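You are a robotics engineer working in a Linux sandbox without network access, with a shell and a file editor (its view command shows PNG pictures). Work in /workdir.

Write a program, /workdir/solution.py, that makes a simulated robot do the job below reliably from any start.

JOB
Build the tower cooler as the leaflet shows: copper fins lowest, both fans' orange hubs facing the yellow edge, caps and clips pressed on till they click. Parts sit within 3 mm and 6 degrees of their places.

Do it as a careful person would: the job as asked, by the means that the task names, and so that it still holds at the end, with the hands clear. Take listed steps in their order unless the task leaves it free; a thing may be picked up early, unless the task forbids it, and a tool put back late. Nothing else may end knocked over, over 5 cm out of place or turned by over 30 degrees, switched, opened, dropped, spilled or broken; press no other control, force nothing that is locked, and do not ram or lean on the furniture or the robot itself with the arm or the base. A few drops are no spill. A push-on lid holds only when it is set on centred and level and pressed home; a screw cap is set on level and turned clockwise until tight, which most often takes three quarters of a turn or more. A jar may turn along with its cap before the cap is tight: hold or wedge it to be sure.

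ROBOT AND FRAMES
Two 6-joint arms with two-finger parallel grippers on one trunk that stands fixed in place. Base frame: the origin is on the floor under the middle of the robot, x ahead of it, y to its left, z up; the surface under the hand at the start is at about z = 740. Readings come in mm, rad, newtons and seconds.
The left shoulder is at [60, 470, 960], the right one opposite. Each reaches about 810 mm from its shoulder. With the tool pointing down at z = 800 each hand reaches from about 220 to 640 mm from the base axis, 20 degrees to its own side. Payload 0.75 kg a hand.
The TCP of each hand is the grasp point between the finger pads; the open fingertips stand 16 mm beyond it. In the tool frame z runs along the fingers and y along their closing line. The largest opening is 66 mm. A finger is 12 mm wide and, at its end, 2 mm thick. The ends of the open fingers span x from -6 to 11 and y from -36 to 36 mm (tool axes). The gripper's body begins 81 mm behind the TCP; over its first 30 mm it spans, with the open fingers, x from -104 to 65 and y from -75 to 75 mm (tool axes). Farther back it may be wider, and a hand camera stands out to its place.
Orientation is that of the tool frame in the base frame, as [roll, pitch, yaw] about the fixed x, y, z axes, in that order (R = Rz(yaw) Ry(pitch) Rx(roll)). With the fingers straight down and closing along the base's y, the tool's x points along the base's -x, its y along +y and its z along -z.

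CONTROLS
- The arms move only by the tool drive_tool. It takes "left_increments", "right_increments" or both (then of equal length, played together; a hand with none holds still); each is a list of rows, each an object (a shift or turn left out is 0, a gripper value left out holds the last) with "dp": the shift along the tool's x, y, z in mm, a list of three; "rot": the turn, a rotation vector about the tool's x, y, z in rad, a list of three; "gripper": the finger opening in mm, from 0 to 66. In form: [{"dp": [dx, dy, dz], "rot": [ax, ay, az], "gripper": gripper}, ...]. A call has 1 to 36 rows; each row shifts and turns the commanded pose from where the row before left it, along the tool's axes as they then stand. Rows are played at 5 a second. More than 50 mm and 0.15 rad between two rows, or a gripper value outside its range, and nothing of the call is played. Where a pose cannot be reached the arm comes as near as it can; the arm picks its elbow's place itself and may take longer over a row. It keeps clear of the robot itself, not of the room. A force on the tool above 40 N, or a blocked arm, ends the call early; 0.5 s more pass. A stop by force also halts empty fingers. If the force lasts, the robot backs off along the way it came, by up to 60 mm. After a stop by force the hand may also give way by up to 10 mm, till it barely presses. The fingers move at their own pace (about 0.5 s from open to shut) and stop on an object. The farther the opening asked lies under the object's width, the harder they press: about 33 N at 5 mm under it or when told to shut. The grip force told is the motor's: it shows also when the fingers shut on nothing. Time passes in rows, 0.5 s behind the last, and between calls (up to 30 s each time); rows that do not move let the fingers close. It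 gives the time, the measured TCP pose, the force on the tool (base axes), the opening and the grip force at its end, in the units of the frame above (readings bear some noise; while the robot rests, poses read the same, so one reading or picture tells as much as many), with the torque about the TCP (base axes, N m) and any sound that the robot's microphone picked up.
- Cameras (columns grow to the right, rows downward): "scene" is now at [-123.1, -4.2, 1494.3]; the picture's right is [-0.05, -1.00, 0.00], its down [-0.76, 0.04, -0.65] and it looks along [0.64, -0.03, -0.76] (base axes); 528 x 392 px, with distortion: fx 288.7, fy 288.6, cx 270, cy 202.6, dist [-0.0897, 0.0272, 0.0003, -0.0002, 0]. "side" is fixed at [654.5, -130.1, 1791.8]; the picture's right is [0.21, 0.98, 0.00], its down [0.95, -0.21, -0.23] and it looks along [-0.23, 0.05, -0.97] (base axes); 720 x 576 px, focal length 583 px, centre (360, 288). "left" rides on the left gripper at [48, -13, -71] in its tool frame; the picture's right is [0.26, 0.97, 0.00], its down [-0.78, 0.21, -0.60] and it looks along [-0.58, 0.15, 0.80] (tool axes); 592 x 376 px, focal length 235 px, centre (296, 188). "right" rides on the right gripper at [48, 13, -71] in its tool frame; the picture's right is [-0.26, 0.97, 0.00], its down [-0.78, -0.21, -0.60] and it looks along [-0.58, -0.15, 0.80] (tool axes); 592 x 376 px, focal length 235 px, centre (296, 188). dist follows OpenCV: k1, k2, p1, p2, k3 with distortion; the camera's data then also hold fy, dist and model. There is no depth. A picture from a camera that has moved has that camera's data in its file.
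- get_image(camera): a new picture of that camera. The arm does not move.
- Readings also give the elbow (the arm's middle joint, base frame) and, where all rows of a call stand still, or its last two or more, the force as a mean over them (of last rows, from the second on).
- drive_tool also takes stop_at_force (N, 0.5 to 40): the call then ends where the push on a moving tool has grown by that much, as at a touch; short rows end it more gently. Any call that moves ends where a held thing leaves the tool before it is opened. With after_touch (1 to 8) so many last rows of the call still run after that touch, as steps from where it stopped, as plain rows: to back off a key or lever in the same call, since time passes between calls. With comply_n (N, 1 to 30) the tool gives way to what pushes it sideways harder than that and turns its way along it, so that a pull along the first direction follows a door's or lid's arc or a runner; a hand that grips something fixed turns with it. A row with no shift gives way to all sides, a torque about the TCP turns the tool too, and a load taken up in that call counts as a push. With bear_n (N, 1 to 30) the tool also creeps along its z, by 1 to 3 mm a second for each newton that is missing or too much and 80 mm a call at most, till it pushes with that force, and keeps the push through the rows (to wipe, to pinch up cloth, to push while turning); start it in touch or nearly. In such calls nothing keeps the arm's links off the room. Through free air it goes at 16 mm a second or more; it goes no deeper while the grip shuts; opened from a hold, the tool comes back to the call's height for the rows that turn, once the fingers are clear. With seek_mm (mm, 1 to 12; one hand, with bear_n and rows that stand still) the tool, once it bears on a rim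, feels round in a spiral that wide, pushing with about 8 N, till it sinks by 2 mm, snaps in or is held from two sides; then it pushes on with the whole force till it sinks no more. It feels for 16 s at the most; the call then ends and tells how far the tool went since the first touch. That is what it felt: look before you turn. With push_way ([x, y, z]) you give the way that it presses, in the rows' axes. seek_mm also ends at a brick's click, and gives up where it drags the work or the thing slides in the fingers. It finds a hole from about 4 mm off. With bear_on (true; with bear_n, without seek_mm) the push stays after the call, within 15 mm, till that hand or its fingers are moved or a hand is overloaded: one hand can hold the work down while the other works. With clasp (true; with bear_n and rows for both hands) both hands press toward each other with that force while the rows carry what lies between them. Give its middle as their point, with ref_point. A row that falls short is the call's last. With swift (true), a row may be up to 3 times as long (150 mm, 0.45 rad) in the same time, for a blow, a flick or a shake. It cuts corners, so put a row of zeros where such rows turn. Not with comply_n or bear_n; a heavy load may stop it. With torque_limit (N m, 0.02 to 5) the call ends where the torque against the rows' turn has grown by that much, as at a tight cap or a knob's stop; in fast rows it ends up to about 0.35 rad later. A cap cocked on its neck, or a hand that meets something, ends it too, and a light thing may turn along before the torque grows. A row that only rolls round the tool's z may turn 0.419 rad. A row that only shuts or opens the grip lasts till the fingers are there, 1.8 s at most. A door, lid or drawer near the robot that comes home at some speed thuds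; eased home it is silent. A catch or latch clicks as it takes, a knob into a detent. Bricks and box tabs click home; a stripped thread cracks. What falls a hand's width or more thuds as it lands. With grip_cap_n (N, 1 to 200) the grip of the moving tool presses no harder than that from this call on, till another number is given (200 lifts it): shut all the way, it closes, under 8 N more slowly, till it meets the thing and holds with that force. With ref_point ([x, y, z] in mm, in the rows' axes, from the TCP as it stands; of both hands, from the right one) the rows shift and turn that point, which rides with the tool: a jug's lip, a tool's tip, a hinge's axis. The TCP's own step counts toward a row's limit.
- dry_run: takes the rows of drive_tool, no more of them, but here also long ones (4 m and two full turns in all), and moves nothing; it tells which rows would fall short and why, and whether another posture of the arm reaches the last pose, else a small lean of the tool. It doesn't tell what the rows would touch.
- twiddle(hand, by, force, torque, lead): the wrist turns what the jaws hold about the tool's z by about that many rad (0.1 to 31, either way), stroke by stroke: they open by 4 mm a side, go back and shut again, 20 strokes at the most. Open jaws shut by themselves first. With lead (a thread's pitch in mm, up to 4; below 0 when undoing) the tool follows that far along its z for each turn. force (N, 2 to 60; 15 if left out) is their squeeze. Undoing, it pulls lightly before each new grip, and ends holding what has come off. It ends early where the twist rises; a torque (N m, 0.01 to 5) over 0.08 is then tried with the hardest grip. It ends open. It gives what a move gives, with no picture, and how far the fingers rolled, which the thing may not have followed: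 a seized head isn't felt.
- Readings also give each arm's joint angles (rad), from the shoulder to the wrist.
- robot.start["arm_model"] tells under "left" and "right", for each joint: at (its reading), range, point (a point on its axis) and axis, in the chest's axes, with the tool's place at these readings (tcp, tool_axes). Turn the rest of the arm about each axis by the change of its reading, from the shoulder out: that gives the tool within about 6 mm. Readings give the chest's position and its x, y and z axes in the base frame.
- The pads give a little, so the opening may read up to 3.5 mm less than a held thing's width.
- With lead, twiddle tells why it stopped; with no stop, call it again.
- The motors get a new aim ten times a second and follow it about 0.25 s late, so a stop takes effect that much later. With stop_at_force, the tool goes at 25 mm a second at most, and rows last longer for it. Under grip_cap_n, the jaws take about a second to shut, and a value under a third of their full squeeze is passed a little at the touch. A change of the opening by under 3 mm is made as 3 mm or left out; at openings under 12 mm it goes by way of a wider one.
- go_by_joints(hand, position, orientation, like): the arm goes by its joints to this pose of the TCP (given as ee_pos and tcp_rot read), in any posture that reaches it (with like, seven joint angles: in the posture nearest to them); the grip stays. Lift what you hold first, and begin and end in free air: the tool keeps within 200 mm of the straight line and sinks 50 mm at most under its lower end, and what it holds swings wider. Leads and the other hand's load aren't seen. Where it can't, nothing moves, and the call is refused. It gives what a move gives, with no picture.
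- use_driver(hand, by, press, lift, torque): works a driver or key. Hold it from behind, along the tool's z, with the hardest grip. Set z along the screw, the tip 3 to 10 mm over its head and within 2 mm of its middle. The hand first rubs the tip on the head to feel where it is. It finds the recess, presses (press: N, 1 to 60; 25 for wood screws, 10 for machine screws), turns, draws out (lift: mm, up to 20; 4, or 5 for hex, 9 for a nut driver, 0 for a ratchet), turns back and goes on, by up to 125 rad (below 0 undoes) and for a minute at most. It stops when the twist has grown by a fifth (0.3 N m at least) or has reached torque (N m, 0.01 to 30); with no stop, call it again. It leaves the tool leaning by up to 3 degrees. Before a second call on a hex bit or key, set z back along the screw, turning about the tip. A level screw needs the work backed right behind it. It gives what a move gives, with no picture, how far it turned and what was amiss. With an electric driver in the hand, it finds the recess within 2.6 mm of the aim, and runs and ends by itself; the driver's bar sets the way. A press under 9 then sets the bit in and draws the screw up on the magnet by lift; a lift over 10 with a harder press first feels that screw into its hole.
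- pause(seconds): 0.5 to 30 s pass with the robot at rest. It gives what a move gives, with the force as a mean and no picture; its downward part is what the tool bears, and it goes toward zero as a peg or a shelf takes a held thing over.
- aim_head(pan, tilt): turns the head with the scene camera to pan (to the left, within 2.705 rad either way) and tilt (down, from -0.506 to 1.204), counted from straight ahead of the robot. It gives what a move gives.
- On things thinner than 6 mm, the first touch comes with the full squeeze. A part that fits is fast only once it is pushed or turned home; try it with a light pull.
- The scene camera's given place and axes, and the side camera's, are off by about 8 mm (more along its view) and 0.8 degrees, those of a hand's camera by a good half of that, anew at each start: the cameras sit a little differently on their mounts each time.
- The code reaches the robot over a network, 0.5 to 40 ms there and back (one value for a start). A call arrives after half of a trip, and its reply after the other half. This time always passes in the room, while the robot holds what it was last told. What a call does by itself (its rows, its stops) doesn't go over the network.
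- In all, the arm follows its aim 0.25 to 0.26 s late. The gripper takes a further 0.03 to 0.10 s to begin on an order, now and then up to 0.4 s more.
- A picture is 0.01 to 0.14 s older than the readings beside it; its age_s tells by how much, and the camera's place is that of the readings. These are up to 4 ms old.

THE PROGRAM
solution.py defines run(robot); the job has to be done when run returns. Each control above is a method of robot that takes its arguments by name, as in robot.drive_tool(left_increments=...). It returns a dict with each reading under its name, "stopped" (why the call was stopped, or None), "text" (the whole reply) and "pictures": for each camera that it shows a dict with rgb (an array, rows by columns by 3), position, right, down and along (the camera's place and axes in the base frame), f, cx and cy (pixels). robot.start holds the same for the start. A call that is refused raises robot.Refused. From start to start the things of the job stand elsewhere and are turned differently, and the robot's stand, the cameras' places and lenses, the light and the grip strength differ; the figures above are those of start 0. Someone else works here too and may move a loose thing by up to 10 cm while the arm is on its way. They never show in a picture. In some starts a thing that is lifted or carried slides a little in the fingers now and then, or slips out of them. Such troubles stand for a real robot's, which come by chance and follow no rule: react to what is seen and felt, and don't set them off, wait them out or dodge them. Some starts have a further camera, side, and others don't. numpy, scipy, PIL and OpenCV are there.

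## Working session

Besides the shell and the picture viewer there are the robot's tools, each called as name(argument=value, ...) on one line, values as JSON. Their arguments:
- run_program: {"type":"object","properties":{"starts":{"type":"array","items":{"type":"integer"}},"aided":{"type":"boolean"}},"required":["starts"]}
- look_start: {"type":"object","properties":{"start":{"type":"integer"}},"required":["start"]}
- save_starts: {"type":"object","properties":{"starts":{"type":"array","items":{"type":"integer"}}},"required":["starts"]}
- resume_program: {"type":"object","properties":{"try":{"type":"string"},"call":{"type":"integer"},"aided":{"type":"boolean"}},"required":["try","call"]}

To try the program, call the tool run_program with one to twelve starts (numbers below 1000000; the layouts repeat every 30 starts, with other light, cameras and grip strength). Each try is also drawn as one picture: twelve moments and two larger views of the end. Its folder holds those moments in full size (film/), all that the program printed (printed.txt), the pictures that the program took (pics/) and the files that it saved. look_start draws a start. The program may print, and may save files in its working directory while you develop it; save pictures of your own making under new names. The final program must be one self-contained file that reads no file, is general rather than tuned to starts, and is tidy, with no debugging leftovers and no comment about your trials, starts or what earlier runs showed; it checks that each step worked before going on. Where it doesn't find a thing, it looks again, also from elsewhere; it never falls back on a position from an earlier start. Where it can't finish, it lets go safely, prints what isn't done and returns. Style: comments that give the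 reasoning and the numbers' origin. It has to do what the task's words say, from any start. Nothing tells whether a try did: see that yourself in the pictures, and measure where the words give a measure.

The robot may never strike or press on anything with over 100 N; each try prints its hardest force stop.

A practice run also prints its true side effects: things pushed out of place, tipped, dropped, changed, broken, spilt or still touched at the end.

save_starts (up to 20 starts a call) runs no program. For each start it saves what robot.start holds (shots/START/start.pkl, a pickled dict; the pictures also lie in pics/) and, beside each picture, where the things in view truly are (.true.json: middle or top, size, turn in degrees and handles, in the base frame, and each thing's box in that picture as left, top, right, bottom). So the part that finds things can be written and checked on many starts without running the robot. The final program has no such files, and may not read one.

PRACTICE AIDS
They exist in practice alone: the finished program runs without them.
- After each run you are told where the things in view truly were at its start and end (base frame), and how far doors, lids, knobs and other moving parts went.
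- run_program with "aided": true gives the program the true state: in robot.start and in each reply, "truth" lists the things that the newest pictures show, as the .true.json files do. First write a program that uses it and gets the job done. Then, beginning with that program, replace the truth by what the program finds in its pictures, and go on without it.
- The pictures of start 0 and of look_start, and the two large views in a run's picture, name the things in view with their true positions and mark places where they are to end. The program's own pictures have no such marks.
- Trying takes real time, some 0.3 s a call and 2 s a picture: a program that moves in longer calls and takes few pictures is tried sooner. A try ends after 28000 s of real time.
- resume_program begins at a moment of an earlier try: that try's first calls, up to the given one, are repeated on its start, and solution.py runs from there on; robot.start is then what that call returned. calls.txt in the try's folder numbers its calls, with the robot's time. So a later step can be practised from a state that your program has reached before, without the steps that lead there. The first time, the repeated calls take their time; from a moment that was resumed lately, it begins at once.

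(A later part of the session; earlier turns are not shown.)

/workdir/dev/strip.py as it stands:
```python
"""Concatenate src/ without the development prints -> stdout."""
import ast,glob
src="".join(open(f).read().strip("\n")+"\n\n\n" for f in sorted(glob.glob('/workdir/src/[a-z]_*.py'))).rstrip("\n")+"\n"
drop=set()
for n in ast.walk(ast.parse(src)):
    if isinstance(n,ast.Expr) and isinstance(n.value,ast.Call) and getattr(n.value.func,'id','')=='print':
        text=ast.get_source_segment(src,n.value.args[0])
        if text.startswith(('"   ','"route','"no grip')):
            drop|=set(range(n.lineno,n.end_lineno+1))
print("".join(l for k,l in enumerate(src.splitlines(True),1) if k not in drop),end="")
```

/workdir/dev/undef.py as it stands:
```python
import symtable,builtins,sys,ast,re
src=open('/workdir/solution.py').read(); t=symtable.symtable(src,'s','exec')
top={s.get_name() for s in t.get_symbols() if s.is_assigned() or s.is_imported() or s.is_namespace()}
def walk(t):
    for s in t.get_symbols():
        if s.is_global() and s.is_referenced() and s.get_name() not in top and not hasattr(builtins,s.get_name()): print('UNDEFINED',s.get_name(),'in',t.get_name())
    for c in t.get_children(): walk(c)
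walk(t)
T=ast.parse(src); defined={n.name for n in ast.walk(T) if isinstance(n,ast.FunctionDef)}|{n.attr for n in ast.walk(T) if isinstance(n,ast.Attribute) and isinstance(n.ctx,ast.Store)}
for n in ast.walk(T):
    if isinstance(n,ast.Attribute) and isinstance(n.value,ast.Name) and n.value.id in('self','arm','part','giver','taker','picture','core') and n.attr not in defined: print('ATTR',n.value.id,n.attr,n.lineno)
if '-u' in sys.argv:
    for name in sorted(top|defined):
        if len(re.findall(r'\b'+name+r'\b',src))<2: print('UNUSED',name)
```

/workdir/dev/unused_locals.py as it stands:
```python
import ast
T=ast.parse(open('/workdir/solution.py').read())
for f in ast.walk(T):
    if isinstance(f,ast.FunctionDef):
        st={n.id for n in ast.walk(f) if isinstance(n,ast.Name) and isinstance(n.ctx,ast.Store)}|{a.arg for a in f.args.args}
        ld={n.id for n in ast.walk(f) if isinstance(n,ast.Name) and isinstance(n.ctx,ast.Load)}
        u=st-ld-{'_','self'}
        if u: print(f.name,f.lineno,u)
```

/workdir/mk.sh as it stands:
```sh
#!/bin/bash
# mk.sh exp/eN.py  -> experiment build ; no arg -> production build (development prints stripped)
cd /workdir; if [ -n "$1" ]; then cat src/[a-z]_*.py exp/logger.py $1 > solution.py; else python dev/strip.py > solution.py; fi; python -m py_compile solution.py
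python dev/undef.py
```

run_program(starts=[115,141,153,122,129,130,132,133,135,136,138,139], aided=true)

```text
start 115: the program ran to its end; ended at 1286 s after 890 calls; force stops 0; side effects: none; picture: runs/070_start115/film.png
truly, at the start (base frame, mm): cooler core middle [572.0, 127.0, 796.0], turned -36.0 degrees; fan cradle middle [356.0, -35.0, 751.0], turned 173.0 degrees; copper fin pack middle [451.0, 306.0, 759.0], turned -107.0 degrees; copper fin pack middle [554.0, 388.0, 759.0], turned -107.0 degrees; aluminium fin pack middle [410.0, 431.0, 759.0], turned -107.0 degrees; aluminium fin pack middle [523.0, 285.0, 759.0], turned -107.0 degrees; aluminium fin pack middle [380.0, 328.0, 759.0], turned -107.0 degrees; aluminium fin pack middle [482.0, 410.0, 759.0], turned -107.0 degrees; top cover middle [492.0, -39.0, 744.0], turned -121.0 degrees; cooler fan middle [450.0, 74.0, 780.0], turned -76.0 degrees; cooler fan middle [713.0, -169.0, 780.0], turned 16.0 degrees; pipe cap middle [409.0, -167.0, 754.0], turned 73.0 degrees; pipe cap middle [324.0, 171.0, 746.0], turned -95.0 degrees; pipe cap middle [276.0, -164.0, 746.0], turned 133.0 degrees; pipe cap middle [348.0, 72.0, 746.0], turned -177.0 degrees; fan clip middle [425.0, -288.0, 746.0], turned 83.0 degrees
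truly, at the end (base frame, mm): cooler core middle [344.0, -12.0, 796.0], turned -21.0 degrees; fan cradle middle [343.0, -12.0, 779.0], turned 158.0 degrees; copper fin pack middle [344.0, -12.0, 797.0], turned -22.0 degrees; copper fin pack middle [344.0, -12.0, 788.0], turned 158.0 degrees; aluminium fin pack middle [344.0, -12.0, 805.0], turned 158.0 degrees; aluminium fin pack middle [344.0, -12.0, 830.0], turned -22.0 degrees; aluminium fin pack middle [343.0, -12.0, 822.0], turned -22.0 degrees; aluminium fin pack middle [344.0, -12.0, 814.0], turned 158.0 degrees; top cover middle [344.0, -12.0, 839.0], turned 158.0 degrees; cooler fan middle [331.0, -44.0, 817.0], turned -21.0 degrees; cooler fan middle [356.0, 20.0, 817.0], turned -22.0 degrees; pipe cap middle [324.0, -17.0, 850.0], turned 83.0 degrees; pipe cap middle [332.0, 6.0, 850.0], turned -114.0 degrees; pipe cap middle [355.0, -29.0, 850.0], turned 128.0 degrees; pipe cap middle [364.0, -7.0, 850.0], turned -150.0 degrees; fan clip middle [312.0, 1.0, 856.0], turned -22.0 degrees
890 built 16 cpu 116

start 141: the program ran to its end; ended at 1485 s after 975 calls; force stops 0; side effects: none; picture: runs/070_start141/film.png
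truly, at the start (base frame, mm): cooler core middle [512.0, 26.0, 796.0], turned -74.0 degrees; fan cradle middle [462.0, -129.0, 751.0], turned 4.0 degrees; copper fin pack middle [508.0, 200.0, 759.0], turned -103.0 degrees; copper fin pack middle [605.0, 289.0, 759.0], turned -103.0 degrees; aluminium fin pack middle [459.0, 322.0, 759.0], turned -103.0 degrees; aluminium fin pack middle [582.0, 184.0, 759.0], turned -103.0 degrees; aluminium fin pack middle [435.0, 217.0, 759.0], turned -103.0 degrees; aluminium fin pack middle [532.0, 306.0, 759.0], turned -103.0 degrees; top cover middle [595.0, -173.0, 744.0], turned -8.0 degrees; cooler fan middle [603.0, -257.0, 780.0], turned 41.0 degrees; cooler fan middle [701.0, -301.0, 780.0], turned -156.0 degrees; pipe cap middle [409.0, -49.0, 746.0], turned -126.0 degrees; pipe cap middle [313.0, -107.0, 746.0], turned -12.0 degrees; pipe cap middle [631.0, -120.0, 746.0], turned 91.0 degrees; pipe cap middle [533.0, -276.0, 746.0], turned -143.0 degrees; fan clip middle [597.0, -387.0, 746.0], turned -165.0 degrees
truly, at the end (base frame, mm): cooler core middle [355.0, -11.0, 796.0], turned -46.0 degrees; fan cradle middle [355.0, -11.0, 779.0], turned 134.0 degrees; copper fin pack middle [355.0, -11.0, 788.0], turned -46.0 degrees; copper fin pack middle [355.0, -11.0, 797.0], turned -46.0 degrees; aluminium fin pack middle [356.0, -11.0, 814.0], turned -46.0 degrees; aluminium fin pack middle [355.0, -11.0, 830.0], turned -46.0 degrees; aluminium fin pack middle [355.0, -11.0, 805.0], turned -46.0 degrees; aluminium fin pack middle [356.0, -11.0, 822.0], turned -46.0 degrees; top cover middle [355.0, -11.0, 839.0], turned 134.0 degrees; cooler fan middle [331.0, -35.0, 817.0], turned -46.0 degrees; cooler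 fan middle [380.0, 14.0, 817.0], turned -46.0 degrees; pipe cap middle [358.0, -31.0, 850.0], turned -165.0 degrees; pipe cap middle [352.0, 10.0, 850.0], turned 34.0 degrees; pipe cap middle [376.0, -15.0, 850.0], turned 126.0 degrees; pipe cap middle [335.0, -7.0, 850.0], turned -98.0 degrees; fan clip middle [379.0, -35.0, 856.0], turned -47.0 degrees
298 Once more, as the right arm stopped in row 21 (right hand): the held thing left the tool.
317 Once more, as the right arm stopped in row 5 (right hand): the held thing left the tool.
336 Once more, as the right arm stopped in row 18 (right hand): the held thing left the tool.
445 Once more, as the left arm stopped in row 8 (left hand): the held thing left the tool.
975 built 16 cpu 150

start 153: the program ran to its end; ended at 1216 s after 807 calls; force stops 0; side effects: none; picture: runs/070_start153/film.png
truly, at the start (base frame, mm): cooler core middle [586.0, 35.0, 796.0], turned 95.0 degrees; fan cradle middle [440.0, -36.0, 751.0], turned 67.0 degrees; copper fin pack middle [464.0, 210.0, 759.0], turned -81.0 degrees; copper fin pack middle [522.0, 328.0, 759.0], turned -81.0 degrees; aluminium fin pack middle [374.0, 305.0, 759.0], turned -81.0 degrees; aluminium fin pack middle [538.0, 221.0, 759.0], turned -81.0 degrees; aluminium fin pack middle [390.0, 198.0, 759.0], turned -81.0 degrees; aluminium fin pack middle [448.0, 316.0, 759.0], turned -81.0 degrees; top cover middle [577.0, -125.0, 744.0], turned -114.0 degrees; cooler fan middle [347.0, -157.0, 780.0], turned -87.0 degrees; cooler fan middle [570.0, -364.0, 780.0], turned -15.0 degrees; pipe cap middle [514.0, -148.0, 746.0], turned -174.0 degrees; pipe cap middle [640.0, -230.0, 746.0], turned 138.0 degrees; pipe cap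 middle [564.0, -120.0, 754.0], turned 49.0 degrees; pipe cap middle [643.0, -275.0, 746.0], turned 112.0 degrees; fan clip middle [559.0, -263.0, 746.0], turned -12.0 degrees
truly, at the end (base frame, mm): cooler core middle [359.0, 3.0, 796.0], turned 83.0 degrees; fan cradle middle [360.0, 3.0, 779.0], turned 84.0 degrees; copper fin pack middle [360.0, 3.0, 788.0], turned -96.0 degrees; copper fin pack middle [360.0, 3.0, 797.0], turned -96.0 degrees; aluminium fin pack middle [360.0, 3.0, 814.0], turned -96.0 degrees; aluminium fin pack middle [360.0, 3.0, 822.0], turned -96.0 degrees; aluminium fin pack middle [360.0, 3.0, 805.0], turned -96.0 degrees; aluminium fin pack middle [360.0, 3.0, 830.0], turned -96.0 degrees; top cover middle [360.0, 3.0, 839.0], turned -96.0 degrees; cooler fan middle [324.0, 7.0, 817.0], turned 83.0 degrees; cooler fan middle [395.0, -1.0, 817.0], turned 84.0 degrees; pipe cap middle [373.0, 19.0, 850.0], turned -149.0 degrees; pipe cap middle [350.0, 21.0, 850.0], turned 173.0 degrees; pipe cap middle [369.0, -15.0, 850.0], turned 71.0 degrees; pipe cap middle [346.0, -12.0, 850.0], turned 166.0 degrees; fan clip middle [355.0, -31.0, 856.0], turned -97.0 degrees
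807 built 16 cpu 112

start 122: the program ran to its end; ended at 1185 s after 822 calls; force stops 0; side effects: none; picture: runs/070_start122/film.png
truly, at the start (base frame, mm): cooler core middle [501.0, 58.0, 796.0], turned 112.0 degrees; fan cradle middle [476.0, -90.0, 751.0], turned -92.0 degrees; copper fin pack middle [491.0, 247.0, 759.0], turned -83.0 degrees; copper fin pack middle [552.0, 363.0, 759.0], turned -83.0 degrees; aluminium fin pack middle [403.0, 345.0, 759.0], turned -83.0 degrees; aluminium fin pack middle [565.0, 256.0, 759.0], turned -83.0 degrees; aluminium fin pack middle [416.0, 238.0, 759.0], turned -83.0 degrees; aluminium fin pack middle [478.0, 354.0, 759.0], turned -83.0 degrees; top cover middle [671.0, -101.0, 744.0], turned 107.0 degrees; cooler fan middle [551.0, -282.0, 780.0], turned 92.0 degrees; cooler fan middle [327.0, -76.0, 780.0], turned 156.0 degrees; pipe cap middle [279.0, 77.0, 746.0], turned -111.0 degrees; pipe cap middle [335.0, -256.0, 746.0], turned 106.0 degrees; pipe cap middle [345.0, -206.0, 746.0], turned 73.0 degrees; pipe cap middle [614.0, -88.0, 746.0], turned 170.0 degrees; fan clip middle [681.0, -242.0, 746.0], turned -162.0 degrees
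truly, at the end (base frame, mm): cooler core middle [357.0, -19.0, 796.0], turned 130.0 degrees; fan cradle middle [357.0, -20.0, 779.0], turned 130.0 degrees; copper fin pack middle [357.0, -19.0, 788.0], turned -50.0 degrees; copper fin pack middle [357.0, -19.0, 797.0], turned -50.0 degrees; aluminium fin pack middle [357.0, -18.0, 822.0], turned -50.0 degrees; aluminium fin pack middle [357.0, -19.0, 814.0], turned -50.0 degrees; aluminium fin pack middle [357.0, -19.0, 805.0], turned -50.0 degrees; aluminium fin pack middle [357.0, -19.0, 830.0], turned -50.0 degrees; top cover middle [357.0, -18.0, 839.0], turned 130.0 degrees; cooler fan middle [330.0, -42.0, 817.0], turned 130.0 degrees; cooler fan middle [384.0, 3.0, 817.0], turned 130.0 degrees; pipe cap middle [355.0, 2.0, 850.0], turned -72.0 degrees; pipe cap middle [359.0, -40.0, 850.0], turned 80.0 degrees; pipe cap middle [377.0, -24.0, 850.0], turned 80.0 degrees; pipe cap middle [337.0, -14.0, 850.0], turned -174.0 degrees; fan clip middle [335.0, 7.0, 856.0], turned -50.0 degrees
599 Once more, as the right arm stopped in row 6 (right hand): the held thing left the tool.
822 built 16 cpu 106

start 129: the program ran to its end; ended at 1125 s after 763 calls; force stops 0; side effects: none; picture: runs/070_start129/film.png
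truly, at the start (base frame, mm): cooler core middle [500.0, -85.0, 796.0], turned -90.0 degrees; fan cradle middle [491.0, -239.0, 751.0], turned -80.0 degrees; copper fin pack middle [511.0, 110.0, 759.0], turned -88.0 degrees; copper fin pack middle [582.0, 221.0, 759.0], turned -88.0 degrees; aluminium fin pack middle [433.0, 216.0, 759.0], turned -88.0 degrees; aluminium fin pack middle [586.0, 113.0, 759.0], turned -88.0 degrees; aluminium fin pack middle [436.0, 108.0, 759.0], turned -88.0 degrees; aluminium fin pack middle [508.0, 218.0, 759.0], turned -88.0 degrees; top cover middle [624.0, -63.0, 744.0], turned 154.0 degrees; cooler fan middle [312.0, -463.0, 780.0], turned -164.0 degrees; cooler fan middle [650.0, -480.0, 780.0], turned 24.0 degrees; pipe cap middle [374.0, -245.0, 746.0], turned -12.0 degrees; pipe cap middle [629.0, -202.0, 746.0], turned -164.0 degrees; pipe cap middle [460.0, 12.0, 746.0], turned 133.0 degrees; pipe cap middle [300.0, -240.0, 746.0], turned -120.0 degrees; fan clip middle [536.0, -363.0, 746.0], turned -176.0 degrees
truly, at the end (base frame, mm): cooler core middle [363.0, -1.0, 796.0], turned -112.0 degrees; fan cradle middle [364.0, -1.0, 779.0], turned -112.0 degrees; copper fin pack middle [363.0, -1.0, 788.0], turned -112.0 degrees; copper fin pack middle [363.0, -1.0, 797.0], turned -111.0 degrees; aluminium fin pack middle [363.0, -1.0, 814.0], turned -112.0 degrees; aluminium fin pack middle [363.0, -1.0, 830.0], turned -112.0 degrees; aluminium fin pack middle [363.0, -1.0, 805.0], turned -112.0 degrees; aluminium fin pack middle [363.0, -2.0, 822.0], turned -112.0 degrees; top cover middle [363.0, -1.0, 839.0], turned -112.0 degrees; cooler fan middle [331.0, 13.0, 817.0], turned -112.0 degrees; cooler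 fan middle [396.0, -14.0, 817.0], turned -112.0 degrees; pipe cap middle [346.0, -13.0, 850.0], turned 14.0 degrees; pipe cap middle [381.0, 10.0, 850.0], turned -139.0 degrees; pipe cap middle [368.0, -22.0, 850.0], turned -170.0 degrees; pipe cap middle [358.0, 19.0, 850.0], turned -112.0 degrees; fan clip middle [376.0, 30.0, 856.0], turned -112.0 degrees
115 Once more, as the left arm cannot reach a pose.
763 built 16 cpu 95

start 130: the program ran to its end; ended at 1421 s after 967 calls; force stops 0; side effects: none; picture: runs/070_start130/film.png
truly, at the start (base frame, mm): cooler core middle [519.0, -58.0, 796.0], turned -88.0 degrees; fan cradle middle [353.0, -227.0, 751.0], turned 174.0 degrees; copper fin pack middle [487.0, 116.0, 759.0], turned -80.0 degrees; copper fin pack middle [542.0, 236.0, 759.0], turned -80.0 degrees; aluminium fin pack middle [394.0, 209.0, 759.0], turned -80.0 degrees; aluminium fin pack middle [561.0, 130.0, 759.0], turned -80.0 degrees; aluminium fin pack middle [413.0, 103.0, 759.0], turned -80.0 degrees; aluminium fin pack middle [468.0, 222.0, 759.0], turned -80.0 degrees; top cover middle [395.0, -105.0, 744.0], turned 91.0 degrees; cooler fan middle [435.0, -242.0, 780.0], turned -96.0 degrees; cooler fan middle [631.0, -291.0, 780.0], turned -156.0 degrees; pipe cap middle [616.0, -184.0, 746.0], turned 84.0 degrees; pipe cap middle [667.0, -451.0, 746.0], turned -18.0 degrees; pipe cap middle [659.0, -204.0, 746.0], turned 167.0 degrees; fan clip middle [314.0, -104.0, 746.0], turned 29.0 degrees; fan clip middle [694.0, -368.0, 746.0], turned 85.0 degrees
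truly, at the end (base frame, mm): cooler core middle [325.0, -16.0, 796.0], turned -88.0 degrees; fan cradle middle [325.0, -16.0, 779.0], turned -87.0 degrees; copper fin pack middle [325.0, -16.0, 788.0], turned -87.0 degrees; copper fin pack middle [325.0, -16.0, 797.0], turned -88.0 degrees; aluminium fin pack middle [325.0, -16.0, 814.0], turned -88.0 degrees; aluminium fin pack middle [325.0, -16.0, 830.0], turned -88.0 degrees; aluminium fin pack middle [325.0, -16.0, 805.0], turned -88.0 degrees; aluminium fin pack middle [325.0, -16.0, 822.0], turned -88.0 degrees; top cover middle [325.0, -16.0, 839.0], turned 92.0 degrees; cooler fan middle [290.0, -17.0, 817.0], turned -88.0 degrees; cooler fan middle [360.0, -14.0, 817.0], turned -88.0 degrees; pipe cap middle [336.0, 1.0, 850.0], turned 114.0 degrees; pipe cap middle [312.0, 0.0, 850.0], turned -74.0 degrees; pipe cap middle [313.0, -33.0, 850.0], turned 42.0 degrees; pipe cap middle [337.0, -33.0, 850.0], turned -143.0 degrees; fan clip middle [323.0, 18.0, 856.0], turned -88.0 degrees
97 Once more, as the left arm cannot reach a pose.
145 Once more, as the core is not where it was.
158 Once more, as the left arm cannot reach a pose.
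224 Once more, as the core is not where it was.
967 built 16 cpu 130

start 132: the program ran to its end; ended at 1105 s after 753 calls; force stops 0; side effects: none; picture: runs/070_start132/film.png
truly, at the start (base frame, mm): cooler core middle [512.0, 31.0, 796.0], turned -87.0 degrees; fan cradle middle [435.0, -129.0, 751.0], turned -152.0 degrees; copper fin pack middle [430.0, 188.0, 759.0], turned -102.0 degrees; copper fin pack middle [525.0, 279.0, 759.0], turned -102.0 degrees; aluminium fin pack middle [378.0, 309.0, 759.0], turned -102.0 degrees; aluminium fin pack middle [503.0, 173.0, 759.0], turned -102.0 degrees; aluminium fin pack middle [356.0, 203.0, 759.0], turned -102.0 degrees; aluminium fin pack middle [452.0, 294.0, 759.0], turned -102.0 degrees; top cover middle [593.0, -112.0, 744.0], turned 144.0 degrees; cooler fan middle [671.0, -270.0, 780.0], turned -99.0 degrees; cooler fan middle [612.0, -255.0, 780.0], turned -109.0 degrees; pipe cap middle [345.0, -85.0, 746.0], turned -128.0 degrees; pipe cap middle [310.0, -164.0, 746.0], turned 82.0 degrees; pipe cap middle [719.0, -320.0, 746.0], turned 22.0 degrees; pipe cap middle [338.0, -214.0, 746.0], turned 100.0 degrees; fan clip middle [628.0, -166.0, 746.0], turned 109.0 degrees
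truly, at the end (base frame, mm): cooler core middle [343.0, 10.0, 796.0], turned -89.0 degrees; fan cradle middle [343.0, 10.0, 779.0], turned -88.0 degrees; copper fin pack middle [343.0, 10.0, 788.0], turned -89.0 degrees; copper fin pack middle [343.0, 10.0, 797.0], turned -89.0 degrees; aluminium fin pack middle [343.0, 10.0, 822.0], turned -89.0 degrees; aluminium fin pack middle [343.0, 10.0, 814.0], turned -89.0 degrees; aluminium fin pack middle [343.0, 10.0, 805.0], turned -89.0 degrees; aluminium fin pack middle [343.0, 10.0, 830.0], turned -89.0 degrees; top cover middle [343.0, 10.0, 839.0], turned -89.0 degrees; cooler fan middle [308.0, 9.0, 817.0], turned -88.0 degrees; cooler fan middle [378.0, 12.0, 817.0], turned -89.0 degrees; pipe cap middle [355.0, 27.0, 850.0], turned -129.0 degrees; pipe cap middle [331.0, -7.0, 850.0], turned 98.0 degrees; pipe cap middle [355.0, -7.0, 850.0], turned 70.0 degrees; pipe cap middle [331.0, 27.0, 850.0], turned 117.0 degrees; fan clip middle [344.0, -24.0, 856.0], turned 92.0 degrees
753 built 16 cpu 95

start 133: the program ran to its end; ended at 1042 s after 711 calls; force stops 0; side effects: none; picture: runs/070_start133/film.png
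truly, at the start (base frame, mm): cooler core middle [434.0, 51.0, 796.0], turned -81.0 degrees; fan cradle middle [575.0, 3.0, 751.0], turned 1.0 degrees; copper fin pack middle [382.0, 219.0, 759.0], turned -91.0 degrees; copper fin pack middle [458.0, 326.0, 759.0], turned -91.0 degrees; aluminium fin pack middle [308.0, 328.0, 759.0], turned -91.0 degrees; aluminium fin pack middle [457.0, 218.0, 759.0], turned -91.0 degrees; aluminium fin pack middle [307.0, 220.0, 759.0], turned -91.0 degrees; aluminium fin pack middle [383.0, 327.0, 759.0], turned -91.0 degrees; top cover middle [278.0, 108.0, 744.0], turned -169.0 degrees; cooler fan middle [461.0, -95.0, 780.0], turned 57.0 degrees; cooler fan middle [584.0, -325.0, 780.0], turned 76.0 degrees; pipe cap middle [254.0, -264.0, 746.0], turned -22.0 degrees; pipe cap middle [286.0, -262.0, 746.0], turned -131.0 degrees; pipe cap middle [326.0, 51.0, 746.0], turned -102.0 degrees; pipe cap middle [352.0, -295.0, 754.0], turned -93.0 degrees; fan clip middle [335.0, -104.0, 746.0], turned 154.0 degrees
truly, at the end (base frame, mm): cooler core middle [293.0, 7.0, 796.0], turned -81.0 degrees; fan cradle middle [294.0, 6.0, 779.0], turned -81.0 degrees; copper fin pack middle [294.0, 7.0, 788.0], turned -81.0 degrees; copper fin pack middle [294.0, 7.0, 797.0], turned -81.0 degrees; aluminium fin pack middle [294.0, 7.0, 822.0], turned -81.0 degrees; aluminium fin pack middle [294.0, 7.0, 814.0], turned -81.0 degrees; aluminium fin pack middle [294.0, 7.0, 805.0], turned -81.0 degrees; aluminium fin pack middle [294.0, 7.0, 830.0], turned -81.0 degrees; top cover middle [294.0, 7.0, 839.0], turned 99.0 degrees; cooler fan middle [329.0, 12.0, 817.0], turned -81.0 degrees; cooler fan middle [259.0, 1.0, 817.0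], turned -81.0 degrees; pipe cap middle [279.0, 22.0, 850.0], turned -1.0 degrees; pipe cap middle [302.0, 26.0, 850.0], turned -110.0 degrees; pipe cap middle [308.0, -8.0, 850.0], turned -139.0 degrees; pipe cap middle [284.0, -12.0, 850.0], turned -53.0 degrees; fan clip middle [299.0, -27.0, 856.0], turned -80.0 degrees
59 Once more, as the right arm cannot reach a pose.
183 Once more, as the core is not where it was.
711 built 16 cpu 96

start 135: the program ran to its end; ended at 1057 s after 733 calls; force stops 0; side effects: none; picture: runs/070_start135/film.png
truly, at the start (base frame, mm): cooler core middle [422.0, 77.0, 796.0], turned 71.0 degrees; fan cradle middle [309.0, -63.0, 751.0], turned -89.0 degrees; copper fin pack middle [482.0, 262.0, 759.0], turned -73.0 degrees; copper fin pack middle [522.0, 387.0, 759.0], turned -73.0 degrees; aluminium fin pack middle [379.0, 343.0, 759.0], turned -73.0 degrees; aluminium fin pack middle [554.0, 284.0, 759.0], turned -73.0 degrees; aluminium fin pack middle [411.0, 239.0, 759.0], turned -73.0 degrees; aluminium fin pack middle [450.0, 365.0, 759.0], turned -73.0 degrees; top cover middle [508.0, -119.0, 744.0], turned -117.0 degrees; cooler fan middle [558.0, 35.0, 780.0], turned 64.0 degrees; cooler fan middle [517.0, -265.0, 780.0], turned -150.0 degrees; pipe cap middle [323.0, -134.0, 746.0], turned 82.0 degrees; pipe cap middle [385.0, -342.0, 746.0], turned 142.0 degrees; pipe cap middle [258.0, -168.0, 746.0], turned -22.0 degrees; pipe cap middle [398.0, -88.0, 746.0], turned 91.0 degrees; fan clip middle [676.0, -190.0, 746.0], turned -157.0 degrees
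truly, at the end (base frame, mm): cooler core middle [335.0, 1.0, 796.0], turned 67.0 degrees; fan cradle middle [335.0, 1.0, 779.0], turned -113.0 degrees; copper fin pack middle [335.0, 1.0, 788.0], turned -113.0 degrees; copper fin pack middle [335.0, 1.0, 797.0], turned -113.0 degrees; aluminium fin pack middle [335.0, 1.0, 814.0], turned -113.0 degrees; aluminium fin pack middle [335.0, 2.0, 822.0], turned -113.0 degrees; aluminium fin pack middle [335.0, 1.0, 805.0], turned -113.0 degrees; aluminium fin pack middle [335.0, 2.0, 830.0], turned -113.0 degrees; top cover middle [335.0, 2.0, 839.0], turned -113.0 degrees; cooler fan middle [367.0, -12.0, 817.0], turned 67.0 degrees; cooler fan middle [302.0, 14.0, 817.0], turned 67.0 degrees; pipe cap middle [317.0, -10.0, 850.0], turned 107.0 degrees; pipe cap middle [353.0, 12.0, 850.0], turned -167.0 degrees; pipe cap middle [339.0, -19.0, 850.0], turned -13.0 degrees; pipe cap middle [331.0, 22.0, 850.0], turned 141.0 degrees; fan clip middle [348.0, 33.0, 856.0], turned 67.0 degrees
733 built 16 cpu 84

start 136: the program ran to its end; ended at 1176 s after 753 calls; force stops 0; side effects: none; picture: runs/070_start136/film.png
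truly, at the start (base frame, mm): cooler core middle [365.0, -26.0, 796.0], turned 139.0 degrees; fan cradle middle [328.0, -188.0, 751.0], turned 11.0 degrees; copper fin pack middle [464.0, 168.0, 759.0], turned -81.0 degrees; copper fin pack middle [520.0, 287.0, 759.0], turned -81.0 degrees; aluminium fin pack middle [372.0, 263.0, 759.0], turned -81.0 degrees; aluminium fin pack middle [538.0, 180.0, 759.0], turned -81.0 degrees; aluminium fin pack middle [390.0, 156.0, 759.0], turned -81.0 degrees; aluminium fin pack middle [446.0, 275.0, 759.0], turned -81.0 degrees; top cover middle [454.0, -160.0, 744.0], turned -178.0 degrees; cooler fan middle [552.0, -277.0, 780.0], turned -43.0 degrees; cooler fan middle [537.0, 56.0, 780.0], turned -23.0 degrees; pipe cap middle [608.0, -162.0, 746.0], turned -162.0 degrees; pipe cap middle [535.0, -387.0, 746.0], turned 173.0 degrees; pipe cap middle [559.0, -192.0, 746.0], turned -54.0 degrees; pipe cap middle [319.0, -342.0, 754.0], turned 65.0 degrees; fan clip middle [395.0, -340.0, 754.0], turned -79.0 degrees
truly, at the end (base frame, mm): cooler core middle [315.0, -6.0, 796.0], turned 137.0 degrees; fan cradle middle [315.0, -6.0, 779.0], turned 137.0 degrees; copper fin pack middle [315.0, -6.0, 788.0], turned -43.0 degrees; copper fin pack middle [315.0, -6.0, 797.0], turned -43.0 degrees; aluminium fin pack middle [315.0, -6.0, 814.0], turned -43.0 degrees; aluminium fin pack middle [315.0, -6.0, 822.0], turned -43.0 degrees; aluminium fin pack middle [315.0, -6.0, 805.0], turned -43.0 degrees; aluminium fin pack middle [315.0, -6.0, 830.0], turned -43.0 degrees; top cover middle [315.0, -6.0, 839.0], turned -43.0 degrees; cooler fan middle [339.0, 19.0, 817.0], turned 137.0 degrees; cooler fan middle [291.0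, -32.0, 817.0], turned -43.0 degrees; pipe cap middle [295.0, -3.0, 850.0], turned -130.0 degrees; pipe cap middle [311.0, 15.0, 850.0], turned -138.0 degrees; pipe cap middle [319.0, -26.0, 850.0], turned -18.0 degrees; pipe cap middle [336.0, -9.0, 850.0], turned 98.0 degrees; fan clip middle [340.0, -29.0, 856.0], turned 137.0 degrees
85 Once more, as the core is not where it was.
132 Once more, as the core is not where it was.
216 Once more, as the left arm stopped in row 7 (left hand): the held thing left the tool.
753 built 16 cpu 109

start 138: the program ran to its end; ended at 924 s after 618 calls; force stops 0; side effects: none; picture: runs/070_start138/film.png
truly, at the start (base frame, mm): cooler core middle [380.0, 10.0, 796.0], turned 2.0 degrees; fan cradle middle [357.0, -134.0, 751.0], turned 97.0 degrees; copper fin pack middle [502.0, 204.0, 759.0], turned -104.0 degrees; copper fin pack middle [601.0, 292.0, 759.0], turned -104.0 degrees; aluminium fin pack middle [455.0, 327.0, 759.0], turned -104.0 degrees; aluminium fin pack middle [575.0, 187.0, 759.0], turned -104.0 degrees; aluminium fin pack middle [429.0, 222.0, 759.0], turned -104.0 degrees; aluminium fin pack middle [528.0, 309.0, 759.0], turned -104.0 degrees; top cover middle [678.0, -307.0, 744.0], turned 131.0 degrees; cooler fan middle [643.0, -133.0, 780.0], turned -156.0 degrees; cooler fan middle [568.0, -10.0, 780.0], turned -160.0 degrees; pipe cap middle [667.0, -275.0, 754.0], turned 30.0 degrees; pipe cap middle [576.0, -134.0, 746.0], turned -103.0 degrees; pipe cap middle [482.0, -120.0, 746.0], turned -153.0 degrees; pipe cap middle [618.0, 38.0, 746.0], turned -175.0 degrees; fan clip middle [465.0, -379.0, 750.0], turned -59.0 degrees
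truly, at the end (base frame, mm): cooler core middle [355.0, -1.0, 796.0], turned 3.0 degrees; fan cradle middle [354.0, -2.0, 779.0], turned 3.0 degrees; copper fin pack middle [355.0, -2.0, 788.0], turned 3.0 degrees; copper fin pack middle [355.0, -2.0, 797.0], turned 3.0 degrees; aluminium fin pack middle [355.0, -1.0, 814.0], turned 3.0 degrees; aluminium fin pack middle [354.0, -1.0, 830.0], turned 3.0 degrees; aluminium fin pack middle [355.0, -1.0, 805.0], turned 3.0 degrees; aluminium fin pack middle [355.0, -1.0, 822.0], turned 3.0 degrees; top cover middle [355.0, -1.0, 839.0], turned -177.0 degrees; cooler fan middle [352.0, 33.0, 817.0], turned 3.0 degrees; cooler fan middle [356.0, -36.0, 817.0], turned 3.0 degrees; pipe cap middle [339.0, -14.0, 850.0], turned 56.0 degrees; pipe cap middle [337.0, 10.0, 850.0], turned -65.0 degrees; pipe cap middle [373.0, -12.0, 850.0], turned -142.0 degrees; pipe cap middle [371.0, 12.0, 850.0], turned -161.0 degrees; fan clip middle [321.0, -3.0, 856.0], turned 3.0 degrees
314 Once more, as the cap is not where it was.
618 built 16 cpu 79

start 139: the program ran to its end; ended at 978 s after 695 calls; force stops 0; side effects: none; picture: runs/070_start139/film.png
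truly, at the start (base frame, mm): cooler core middle [355.0, -71.0, 796.0], turned 32.0 degrees; fan cradle middle [325.0, -247.0, 751.0], turned -89.0 degrees; copper fin pack middle [464.0, 109.0, 759.0], turned -76.0 degrees; copper fin pack middle [510.0, 232.0, 759.0], turned -76.0 degrees; aluminium fin pack middle [365.0, 195.0, 759.0], turned -76.0 degrees; aluminium fin pack middle [537.0, 128.0, 759.0], turned -76.0 degrees; aluminium fin pack middle [392.0, 91.0, 759.0], turned -76.0 degrees; aluminium fin pack middle [438.0, 214.0, 759.0], turned -76.0 degrees; top cover middle [640.0, -405.0, 744.0], turned 21.0 degrees; cooler fan middle [499.0, -229.0, 780.0], turned -130.0 degrees; cooler fan middle [503.0, -107.0, 780.0], turned -153.0 degrees; pipe cap middle [422.0, -444.0, 754.0], turned 42.0 degrees; pipe cap middle [405.0, -209.0, 746.0], turned -111.0 degrees; pipe cap middle [491.0, -433.0, 746.0], turned -60.0 degrees; pipe cap middle [572.0, -65.0, 746.0], turned 26.0 degrees; fan clip middle [488.0, -509.0, 746.0], turned -81.0 degrees
truly, at the end (base frame, mm): cooler core middle [337.0, -29.0, 796.0], turned 61.0 degrees; fan cradle middle [336.0, -29.0, 779.0], turned -119.0 degrees; copper fin pack middle [336.0, -29.0, 788.0], turned -118.0 degrees; copper fin pack middle [336.0, -29.0, 797.0], turned -118.0 degrees; aluminium fin pack middle [336.0, -29.0, 814.0], turned -118.0 degrees; aluminium fin pack middle [336.0, -29.0, 830.0], turned -118.0 degrees; aluminium fin pack middle [336.0, -29.0, 805.0], turned -118.0 degrees; aluminium fin pack middle [336.0, -29.0, 822.0], turned -118.0 degrees; top cover middle [337.0, -29.0, 839.0], turned 62.0 degrees; cooler fan middle [367.0, -46.0, 817.0], turned 62.0 degrees; cooler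 fan middle [305.0, -12.0, 817.0], turned 61.0 degrees; pipe cap middle [339.0, -50.0, 850.0], turned 103.0 degrees; pipe cap middle [318.0, -38.0, 850.0], turned -95.0 degrees; pipe cap middle [356.0, -20.0, 850.0], turned 2.0 degrees; pipe cap middle [334.0, -9.0, 850.0], turned 43.0 degrees; fan clip middle [321.0, -59.0, 856.0], turned -119.0 degrees
695 built 16 cpu 75
```

```bash
cd /workdir && python dev/end.py 70 2>&1 | cut -c1-200 | head -40; for s in 129 130 133; do echo == $s; grep -B5 -A2 "cannot reach" runs/070_start$s/debug.txt | cut -c1-170 | head -22; done
```

```text
070_start115 890 calls 0 troubles []
070_start122 822 calls 1 troubles []
070_start129 763 calls 1 troubles []
070_start130 967 calls 4 troubles []
070_start132 753 calls 0 troubles []
070_start133 711 calls 2 troubles []
070_start135 733 calls 0 troubles []
070_start136 753 calls 3 troubles [('cooler fan', np.float64(0.4), 180.0, 180)]
070_start138 618 calls 1 troubles []
070_start139 695 calls 0 troubles []
070_start141 975 calls 4 troubles []
070_start153 807 calls 0 troubles []
== 129
 101    measure core 0.84 488 [ 1.38 -0.83 -0.34 -0.11 -0.01  0.02] [0.83 0.71 0.75]
 103    measure core 0.85 395 [-1.32  0.58  0.24  0.1   0.01 -0.25] [0.33 0.64 0.58]
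 107    pick core right pitch 40 skew 0 miss [-1.88 -0.43 -0.37] width 39.8 39 33.1
 111    hauled 40 [-26. -32.   0.] lift 9 width 39.8
 114    measure core 0.88 396 [-14.45   1.02   0.41  -0.02  -0.01  -2.76] [0.5  0.64 0.58]
 115 Once more, as the left arm cannot reach a pose.
 115 route 200 -> 82 [('r', array([ 418., -152.])), ('l', array([333.,  -5.]))]
 117    measure core 0.86 726 [-0.27 -0.19  0.08 -0.    0.    0.11] [1.   1.   0.83]
== 130
  85    load clip 0.7 185 [-0.11 -0.04 -0.09 -0.05 -0.13  0.02]
  87    put miss [-0.25 -0.36 -2.25]
  91    measure clip 0.71 231 [ 0.99 -0.72 -0.25  0.04 -0.19  0.02] [1. 1.]
  94    measure core 0.76 535 [ 7.96  5.65  4.12 -1.29 -0.49 -1.48] [0.92 0.71 0.58]
  96    measure core 0.61 229 [-2.4   1.89 -2.37  0.86  0.25 -0.51] [0.5  0.5  0.33]
  97 Once more, as the left arm cannot reach a pose.
  98 route 2400 -> 141 [('l', array([487., -18.])), ('r', array([418., -91.])), ('l', array([375., -23.]))]
 100    measure core 0.76 517 [-14.07   4.6   -7.04  -0.08   1.31   3.49] [0.92 0.5  0.83]
--
 145 Once more, as the core is not where it was.
 151    examine core [430.41 -71.77 795.96] 0 [[(0.78, True), (0.78, False)], [(0.72, True)], [(0.79, True)]] 0.0
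 151 route 213 -> 95 [('l', array([413., -47.])), ('r', array([381., -85.])), ('l', array([336.,  -7.]))]
 154    measure core 0.77 628 [-0.27  3.92  0.9  -1.77 -0.13 -0.86] [1.   0.86 0.75]
 156    measure core 0.78 556 [ 0.08  2.2  -1.62 -0.03  0.05 -0.26] [0.92 0.79 0.58]
 158 Once more, as the left arm cannot reach a pose.
 159 route 225 -> 96 [('l', array([425., -57.])), ('r', array([398., -87.])), ('l', array([352., -10.]))]
 161    measure core 0.76 648 [ 2.33 -1.73  2.44  0.01 -0.32  0.09] [1.   0.93 0.92]
== 133
  59    survey cap [ 257.42 -266.76  741.6 ] 0 0.75 0.0
  59    survey cap [ 289.38 -264.7   741.6 ] 0 0.75 0.0
  59   survey 16 []
  59   STEP 0 cradle
  59 route 306 -> 126 [('l', array([419.,  70.])), ('r', array([352., -30.])), ('l', array([332.,   4.]))]
  59 Once more, as the right arm cannot reach a pose.
  59 route 306 -> 126 [('l', array([419.,  70.])), ('r', array([352., -30.])), ('l', array([332.,   4.]))]
  61    measure cover 0.96 194 [ 0.87 -1.15 -1.3  -0.02 -0.08 -0.07] [1.   0.94]
```

```bash
cd /workdir && awk '$1>=280 && $1<=360' runs/070_start141/debug.txt | cut -c1-190 | head -50; sed -n 1,151p src/k_site.py | cut -c1-190
```

```text
 280    pick core right pitch 40 skew 0 miss [0.3  1.93 2.37] width 39.8 39 24.8
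 284    hauled 49 [-25. -42.   0.] lift 8 width 39.8
 287    measure core 0.89 323 [-1.98 -0.92  0.07  0.01  0.03 -1.7 ] [0.67 0.57 0.58]
 287 route 84 -> 74 []
 289    measure cradle 0.89 294 [ 0.58  0.5   0.26 -0.02  0.05  0.08] [0.69 0.86]
 291    measure cradle 0.83 234 [ 0.11  0.4   0.16  0.17  0.04 -0.01] [0.62 0.69]
 295    pick cradle right pitch 0 skew 0 miss [-0.22  0.33  0.01] width 43.2 44.1 25.1
 297    load cradle 0.77 204 [0.17 0.02 1.09 0.22 0.2  0.19]
 298 Once more, as the right arm stopped in row 21 (right hand): the held thing left the tool.
 306    examine cradle [ 348.8  -108.22  766.95] 6 [[(0.88, False), (0.88, True), (0.94, False)], [(0.91, True), (0.86, False)], [(0.91, True), (0.91, False)]] 0.0
 308    measure cradle 0.9 294 [ 0.22 -0.11 -0.64  0.02 -0.22  0.04] [0.69 0.92]
 310    measure cradle 0.83 227 [-0.08  0.2   0.26  0.54  0.09  0.02] [0.62 0.67]
 314    pick cradle right pitch 0 skew 0 miss [-0.95 -0.19  0.86] width 43.2 44.1 25.4
 316    load cradle 0.75 201 [-0.46 -0.17  0.04 -0.25  0.29  0.23]
 317 Once more, as the right arm stopped in row 5 (right hand): the held thing left the tool.
 325    examine cradle [ 348.25 -111.28  767.31] 6 [[(0.87, True), (0.88, False), (0.94, False)], [(0.91, True), (0.91, False)], [(0.91, True), (0.94, False)]] 0.0
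 327    measure cradle 0.89 294 [ 0.29 -0.48 -1.53  0.05 -0.85  0.12] [0.69 0.92]
 329    measure cradle 0.82 225 [0.19 0.38 0.51 0.6  0.09 0.03] [0.62 0.64]
 333    pick cradle right pitch 0 skew 0 miss [0.93 0.52 1.15] width 43.2 44.1 24.8
 335    load cradle 0.77 206 [ 0.21  0.05 -0.03  0.48  0.28 -0.11]
 336 Once more, as the right arm stopped in row 18 (right hand): the held thing left the tool.
 344    examine cradle [286.98 -84.76 763.26] 13 [[(0.87, True), (0.87, False), (0.92, False)], [(0.9, True), (0.87, False)], [(0.87, True), (0.84, False)]] 0.0
 346    measure cradle 0.87 295 [-0.02 -0.42 -0.65  0.21 -0.81 -0.05] [0.56 0.92]
 348    measure cradle 0.85 228 [0.1  0.32 0.13 0.41 0.08 0.02] [0.62 0.72]
 352    pick cradle right pitch 0 skew 0 miss [-0.49 -1.43 -0.28] width 43.2 44.1 25.1
 354    load cradle 0.77 202 [-0.14 -0.08  0.5  -0.04  0.13  0.05]
 356    load cradle 0.77 202 [-0.   -0.01  0.02  0.05  0.   -0.01]
 356    measure core 0.89 157 [-0.65  0.69 -0.27  0.02  0.11 -0.06] [0.   0.14 0.67]
# ======================================================================================
# The building site.  The core weighs more than a hand can lift and often stands beyond an
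# upright hand's reach, so it is slid.  That takes about 22 N, which these soft arms can give
# only about toward or away from their shoulders: the way is a zigzag of such legs.
# ======================================================================================
CORE_WEIGHT, FRICTION = 30.0, 0.85      # N, and on the mat; both from pulls with and without a lift
RELAY = 25          # the cost of setting a part down on the way, in degrees of pitch
LEGS = {0: 12, 250: 45, -250: 45}       # and that of a leg, by how far its line passes the shoulder; 250 mm bend the arm by 40 mm
PULL = 50.0         # the core creeps through the pads, so it is gripped afresh after this far


def site_cost(arms, place, yaw):
    """What building at this place costs in pitched grips and in passing parts between the hands."""
    def pitches(arm):
        way = place[:2] - arm.shoulder[:2]
        along, across = np.abs(turn(z=-yaw)[:2, :2] @ unit(way)) + 1e-3
        excess = norm(way) - (REACH - 28)
        needed = np.maximum([excess / along, (excess + 35 * across) / along, excess + 21, (excess + 34 * along) / across], 0) / 3.4
        return np.where(needed > max(GENTLE) - 4, 150, needed * (1, 1, 2, 2))      # plates, fans, caps, clips

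    left, right = map(pitches, arms)
    # The packs lie on the left and the rest on the right, but a clip changes hands to be turned upright.
    return (6 * min(left[0], right[0] + RELAY) + np.minimum(right, left + RELAY)[:3] @ (2, 2, 4)
            + 2 * min(left[3], right[3] + RELAY))


def easiest_lift(way, T):
    """Whatever part of a pull runs along the pads hangs on their friction, and so does a lift; but
    a lift lessens the pull.  Returns the best lift and the friction that is needed then."""
    drag = FRICTION ** 2 * (1 - (way @ T[:3, 1]) ** 2)
    return max(8.0, CORE_WEIGHT * drag / (1 + drag)), CORE_WEIGHT * np.sqrt(drag / (1 + drag))


class Hauler(Handler):
    def route(self, barred=()):
        """The best legs (arm, place, direction) for the core.  The first is not like one of the barred (arm, direction)."""
        core, movable = self.core, [p for p in self.loose if p.kind not in PACKS]
        outline = carry(turn(z=heading(core.pose)), ground_points("core", np.eye(4)))
        room = self.room(but=movable + [core])
        marks = sum(footprint(p.kind, p.pose, 24 if p.kind == "fan" else 16) * (1 << k) for k, p in enumerate(movable)) + np.zeros(GRID, int)
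        least, brink = min(9, room[cells(core.pose[:3, 3] + outline)].min()), self.brink

        @functools.lru_cache(None)
        def node(x, y):
            under = cells(np.array([x, y, 0]) + outline)
            cost = site_cost(self.arms, np.array([x, y]), heading(core.pose)) + max(brink - x, 0)
            return room[under].min() >= least, np.bitwise_or.reduce(marks[under]), cost

        def key(place):
            return tuple((np.rint(place[:2] / 6) * 6).tolist())

        start = core.pose[:3, 3]
        farthest = max(750, norm((start - self.nearest_arm(start).shoulder)[:2]) + 1)      # where a steep grip still reaches
        front, cheapest, best = [(0, start, 0, [])], {}, (node(*key(start))[2] - 10, [])
        while front:
            following = []
            for (spent, place, touched, legs), arm, lever in itertools.product(front, self.arms, LEGS):
                out = (place - arm.shoulder) * (1, 1, 0)
                if not 2 * abs(lever) < norm(out) < farthest:
                    continue
                line, spent = carry(turn(z=np.arcsin(lever / norm(out))), unit(out)), spent + LEGS[lever] + 2 * max(norm(out) - 720, 0)
                for way, length in ((-line, 260), (line, min(90, 690 - norm(out)))):
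                    if not legs and any(arm is other and way @ other_way > 0.95 for other, other_way in barred):
                        continue
                    swept = touched
                    for distance in np.arange(10, length, 10):
                        there = place + way * distance
                        free, mark, cost = node(*key(there))
                        swept |= int(mark)
                        if not free:
                            break
                        total = spent + distance / (10 if lever else 20) + RELAY * (swept.bit_count() - touched.bit_count())
                        if total < cheapest.get(key(there), np.inf) and total < best[0]:
                            cheapest[key(there)] = total
                            following.append((total, there, swept, legs + [(arm, there, way)]))
                            best = min(best, (total + cost, following[-1][3]), key=lambda item: item[0])
            front = [item for item in following if item[0] == cheapest[key(item[1])]]
        print("route %.0f -> %.0f" % (node(*key(start))[2], best[0]), [(a.side[0], p[:2].round()) for a, p, _ in best[1]])
        return best[1]

    def swept(self, legs):
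        """The grid cells that the core passes on these legs."""
        swept, places = NOWHERE, [self.core.pose[:3, 3]] + [leg[1] for leg in legs]
        for a, b in zip(places, places[1:]):
            for place in np.linspace(a, b, int(norm(b - a) / 10) + 2):
                swept = swept | footprint("core", shift(*place - places[0]) @ self.core.pose, 12)
        return swept

    def haul(self, arm, grip, place, way):
        """Slide the core in this direction toward a place."""
        core = self.core
        self.reach_for(arm, core, grip, above=ROD_TOP - 15)
        self.mat |= footprint("core", core.pose, 12) & ~self.props
        T, lead = arm.pose, arm.aim - arm.q
        distance = min((place - core.pose[:3, 3]) @ way, PULL)
        lift = easiest_lift(way, T)[0]
        force = 0.85 * FRICTION * (CORE_WEIGHT - lift) * way + lift * UP
        with contextlib.suppress(Trouble):      # if it slips, it has got some of the way, and the next look tells how far
            arm.drive([arm.q + lead + arm.strain(arm.q, lift * UP)] * 2)
            asked = 0.0
            for _ in range(3):
                gone = (arm.pose - T)[:3, 3] @ way
                if abs(distance - gone) < 3 or abs(asked - gone) > 35 or abs(arm.opening - grip.hold.width) > 4:
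                    break
                marks = np.linspace(asked, asked + distance - gone, 9)[1:]
                arm.drive([q + lead + arm.strain(q, force) for q in (arm.joints_for(shift(*way * mark) @ T) for mark in marks)])
                asked = marks[-1]
        with contextlib.suppress(Trouble):
            arm.drive([arm.q + lead] * 2)       # slacken first, or the hand would spring off
        slid = (arm.pose - T)[:3, 3] * (1, 1, 0)
        print("   hauled", round(distance), slid.round(), "lift %.0f" % lift, "width", arm.opening)
        arm.set_grip(min(grip.opening, arm.opening + grip.hold.spare))
        arm.move(arm.drawn_in(shift(z=ROD_TOP) @ arm.pose), pace=15)
        # If it slipped in the fingers, it has come only part of the way.
        core.pose, picture = shift(*slid) @ core.pose, self.look(arm)
        if not self.measure(picture, core, 15, (-12, -6, 0, 6, 12), least=0.65):
            core.pose = shift(*-slid / 2) @ core.pose
            if not self.measure(picture, core, 15 + norm(slid) / 2, range(-30, 31, 6), least=0.6):
                raise self.lose(core)

    def site_core(self):
        """Clear the way and slide the core, leg by leg, until no further leg would pay."""
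        legs, barred = [], []
        for _ in range(50):
            legs = legs or self.route(barred)
            if not legs:
                break
            (arm, place, way), swept = legs[0], self.swept(legs)
            blockers = [p for p in self.loose if p.kind not in PACKS and (footprint(p.kind, p.pose) & swept).any()]
            slide = place - self.core.pose[:3, 3]
            slide, room, options = slide * min(1, PULL / norm(slide)), self.room([self.core]), []
            for cost, grip, near in self.picks(arm, self.core, limit=40):
                T, point = self.core.pose @ grip.tool, carry(self.core.pose, grip.hold.frame[:3, 3])
                passed = [self.in_the_way(shift(*slide * share) @ T, grip.opening, self.core, 6) for share in (0.5, 1)]
                # A pull that misses the middle of the core turns it, and a corner may swing into something.
                after = pushed("core", self.core.pose, point, slide)
                cost += 150 * abs(offset(self.core.pose, after)[5]) + 50 * (room[cells(corners_of("core", after))].min() < 2)
                if can_work(arm, shift(*slide) @ T, 25) and None not in passed:
                    near = set(near).union(*passed) - set(blockers)
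                    options.append((cost + 0.06 * easiest_lift(unit(slide), T)[1] ** 2 + 80 * len(near), grip, list(near)))
            if not options:
                print("no grip on the core")
                legs, barred = [], barred + [(arm, way)]
                continue
            _, grip, near = min(options, key=lambda option: option[0])
            if blockers + near:
                self.set_aside((blockers + near)[0], swept)
            else:
                self.haul(arm, grip, place, way)
                legs, barred = legs[1:] if norm((self.core.pose[:3, 3] - place)[:2]) < 12 else [], []
        self.sited = True
```

```bash
cd /workdir && cp -r src src_v14 && ./mk.sh && python dev/undef.py -u | head; python dev/unused_locals.py | head; wc -l solution.py; grep -n "print(" solution.py | cut -c1-160; grep -n "truth\|open(\|pickle\|import " solution.py | cut -c1-140 | head -20; awk 'length>170' solution.py | wc -l
```

```text
2883 solution.py
1325:def footprint(kind, pose, margin=0.0):
1342:                taken |= footprint(part.kind, part.pose, 20 if kind == "fan" and part.kind in PACKS else 0)
1381:        under = footprint(part.kind, part.pose, 12 if part.kind == "fan" else 8)
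1382:        around = footprint(part.kind, part.pose, 20) & ~under
1384:            around &= ~footprint(other.kind, other.pose, 8)
1408:                covered &= ~footprint(part.kind, part.pose, 4)
1481:            if part.kind == "cap" and any(p.kind == "cover" and footprint(p.kind, p.pose)[cells(middle(part))] for p in parts):
1619:        grounds = [self.leeway < -3, *(footprint(p.kind, p.pose) for p in self.standing(cap)), ~grown(self.mat, 12)]
1947:            bare |= footprint(part.kind, part.pose, 12 if part.kind in ("fan", "core") else 8) & ~self.props
1950:                bare &= ~footprint(part.kind, part.pose, 12 if part.kind in ("fan", "core") else 0)
2119:            self.mat &= ~footprint(part.kind, goal, 12)
2135:            self.set_aside(hindrances[0], reserved | footprint(way.part.kind, way.part.pose, 30), depth + 1)
2193:        for part in {way.part, *way.blockers, *(p for p in self.loose if (swept & footprint(p.kind, p.pose)).any())}:
2240:            self.set_aside(min(around, key=lambda p: norm(middle(p) - middle(part) - 100 * UP)), footprint(part.kind, part.pose, 110))
2398:        marks = sum(footprint(p.kind, p.pose, 24 if p.kind == "fan" else 16) * (1 << k) for k, p in enumerate(movable)) + np.zeros(GRID, int)
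2443:                swept = swept | footprint("core", shift(*place - places[0]) @ self.core.pose, 12)
2450:        self.mat |= footprint("core", core.pose, 12) & ~self.props
2485:            blockers = [p for p in self.loose if p.kind not in PACKS and (footprint(p.kind, p.pose) & swept).any()]
2817:        unsure = sum((footprint(part.kind, part.pose, 100) for part in self.lost), NOWHERE)
2860:                print("Once more, as %s." % trouble)
2881:            print("Stopped, as %s." % failure)
2883:    print("Not put on: %s." % ", ".join(left) if left else "The cooler is built.")
7:import collections
8:import contextlib
9:import copy
10:import functools
11:import itertools
12:import re
14:import cv2
15:import numpy as np
16:from scipy.ndimage import binary_fill_holes, gaussian_filter, map_coordinates
17:from scipy.spatial import cKDTree
18:from scipy.spatial.transform import Rotation
0
```

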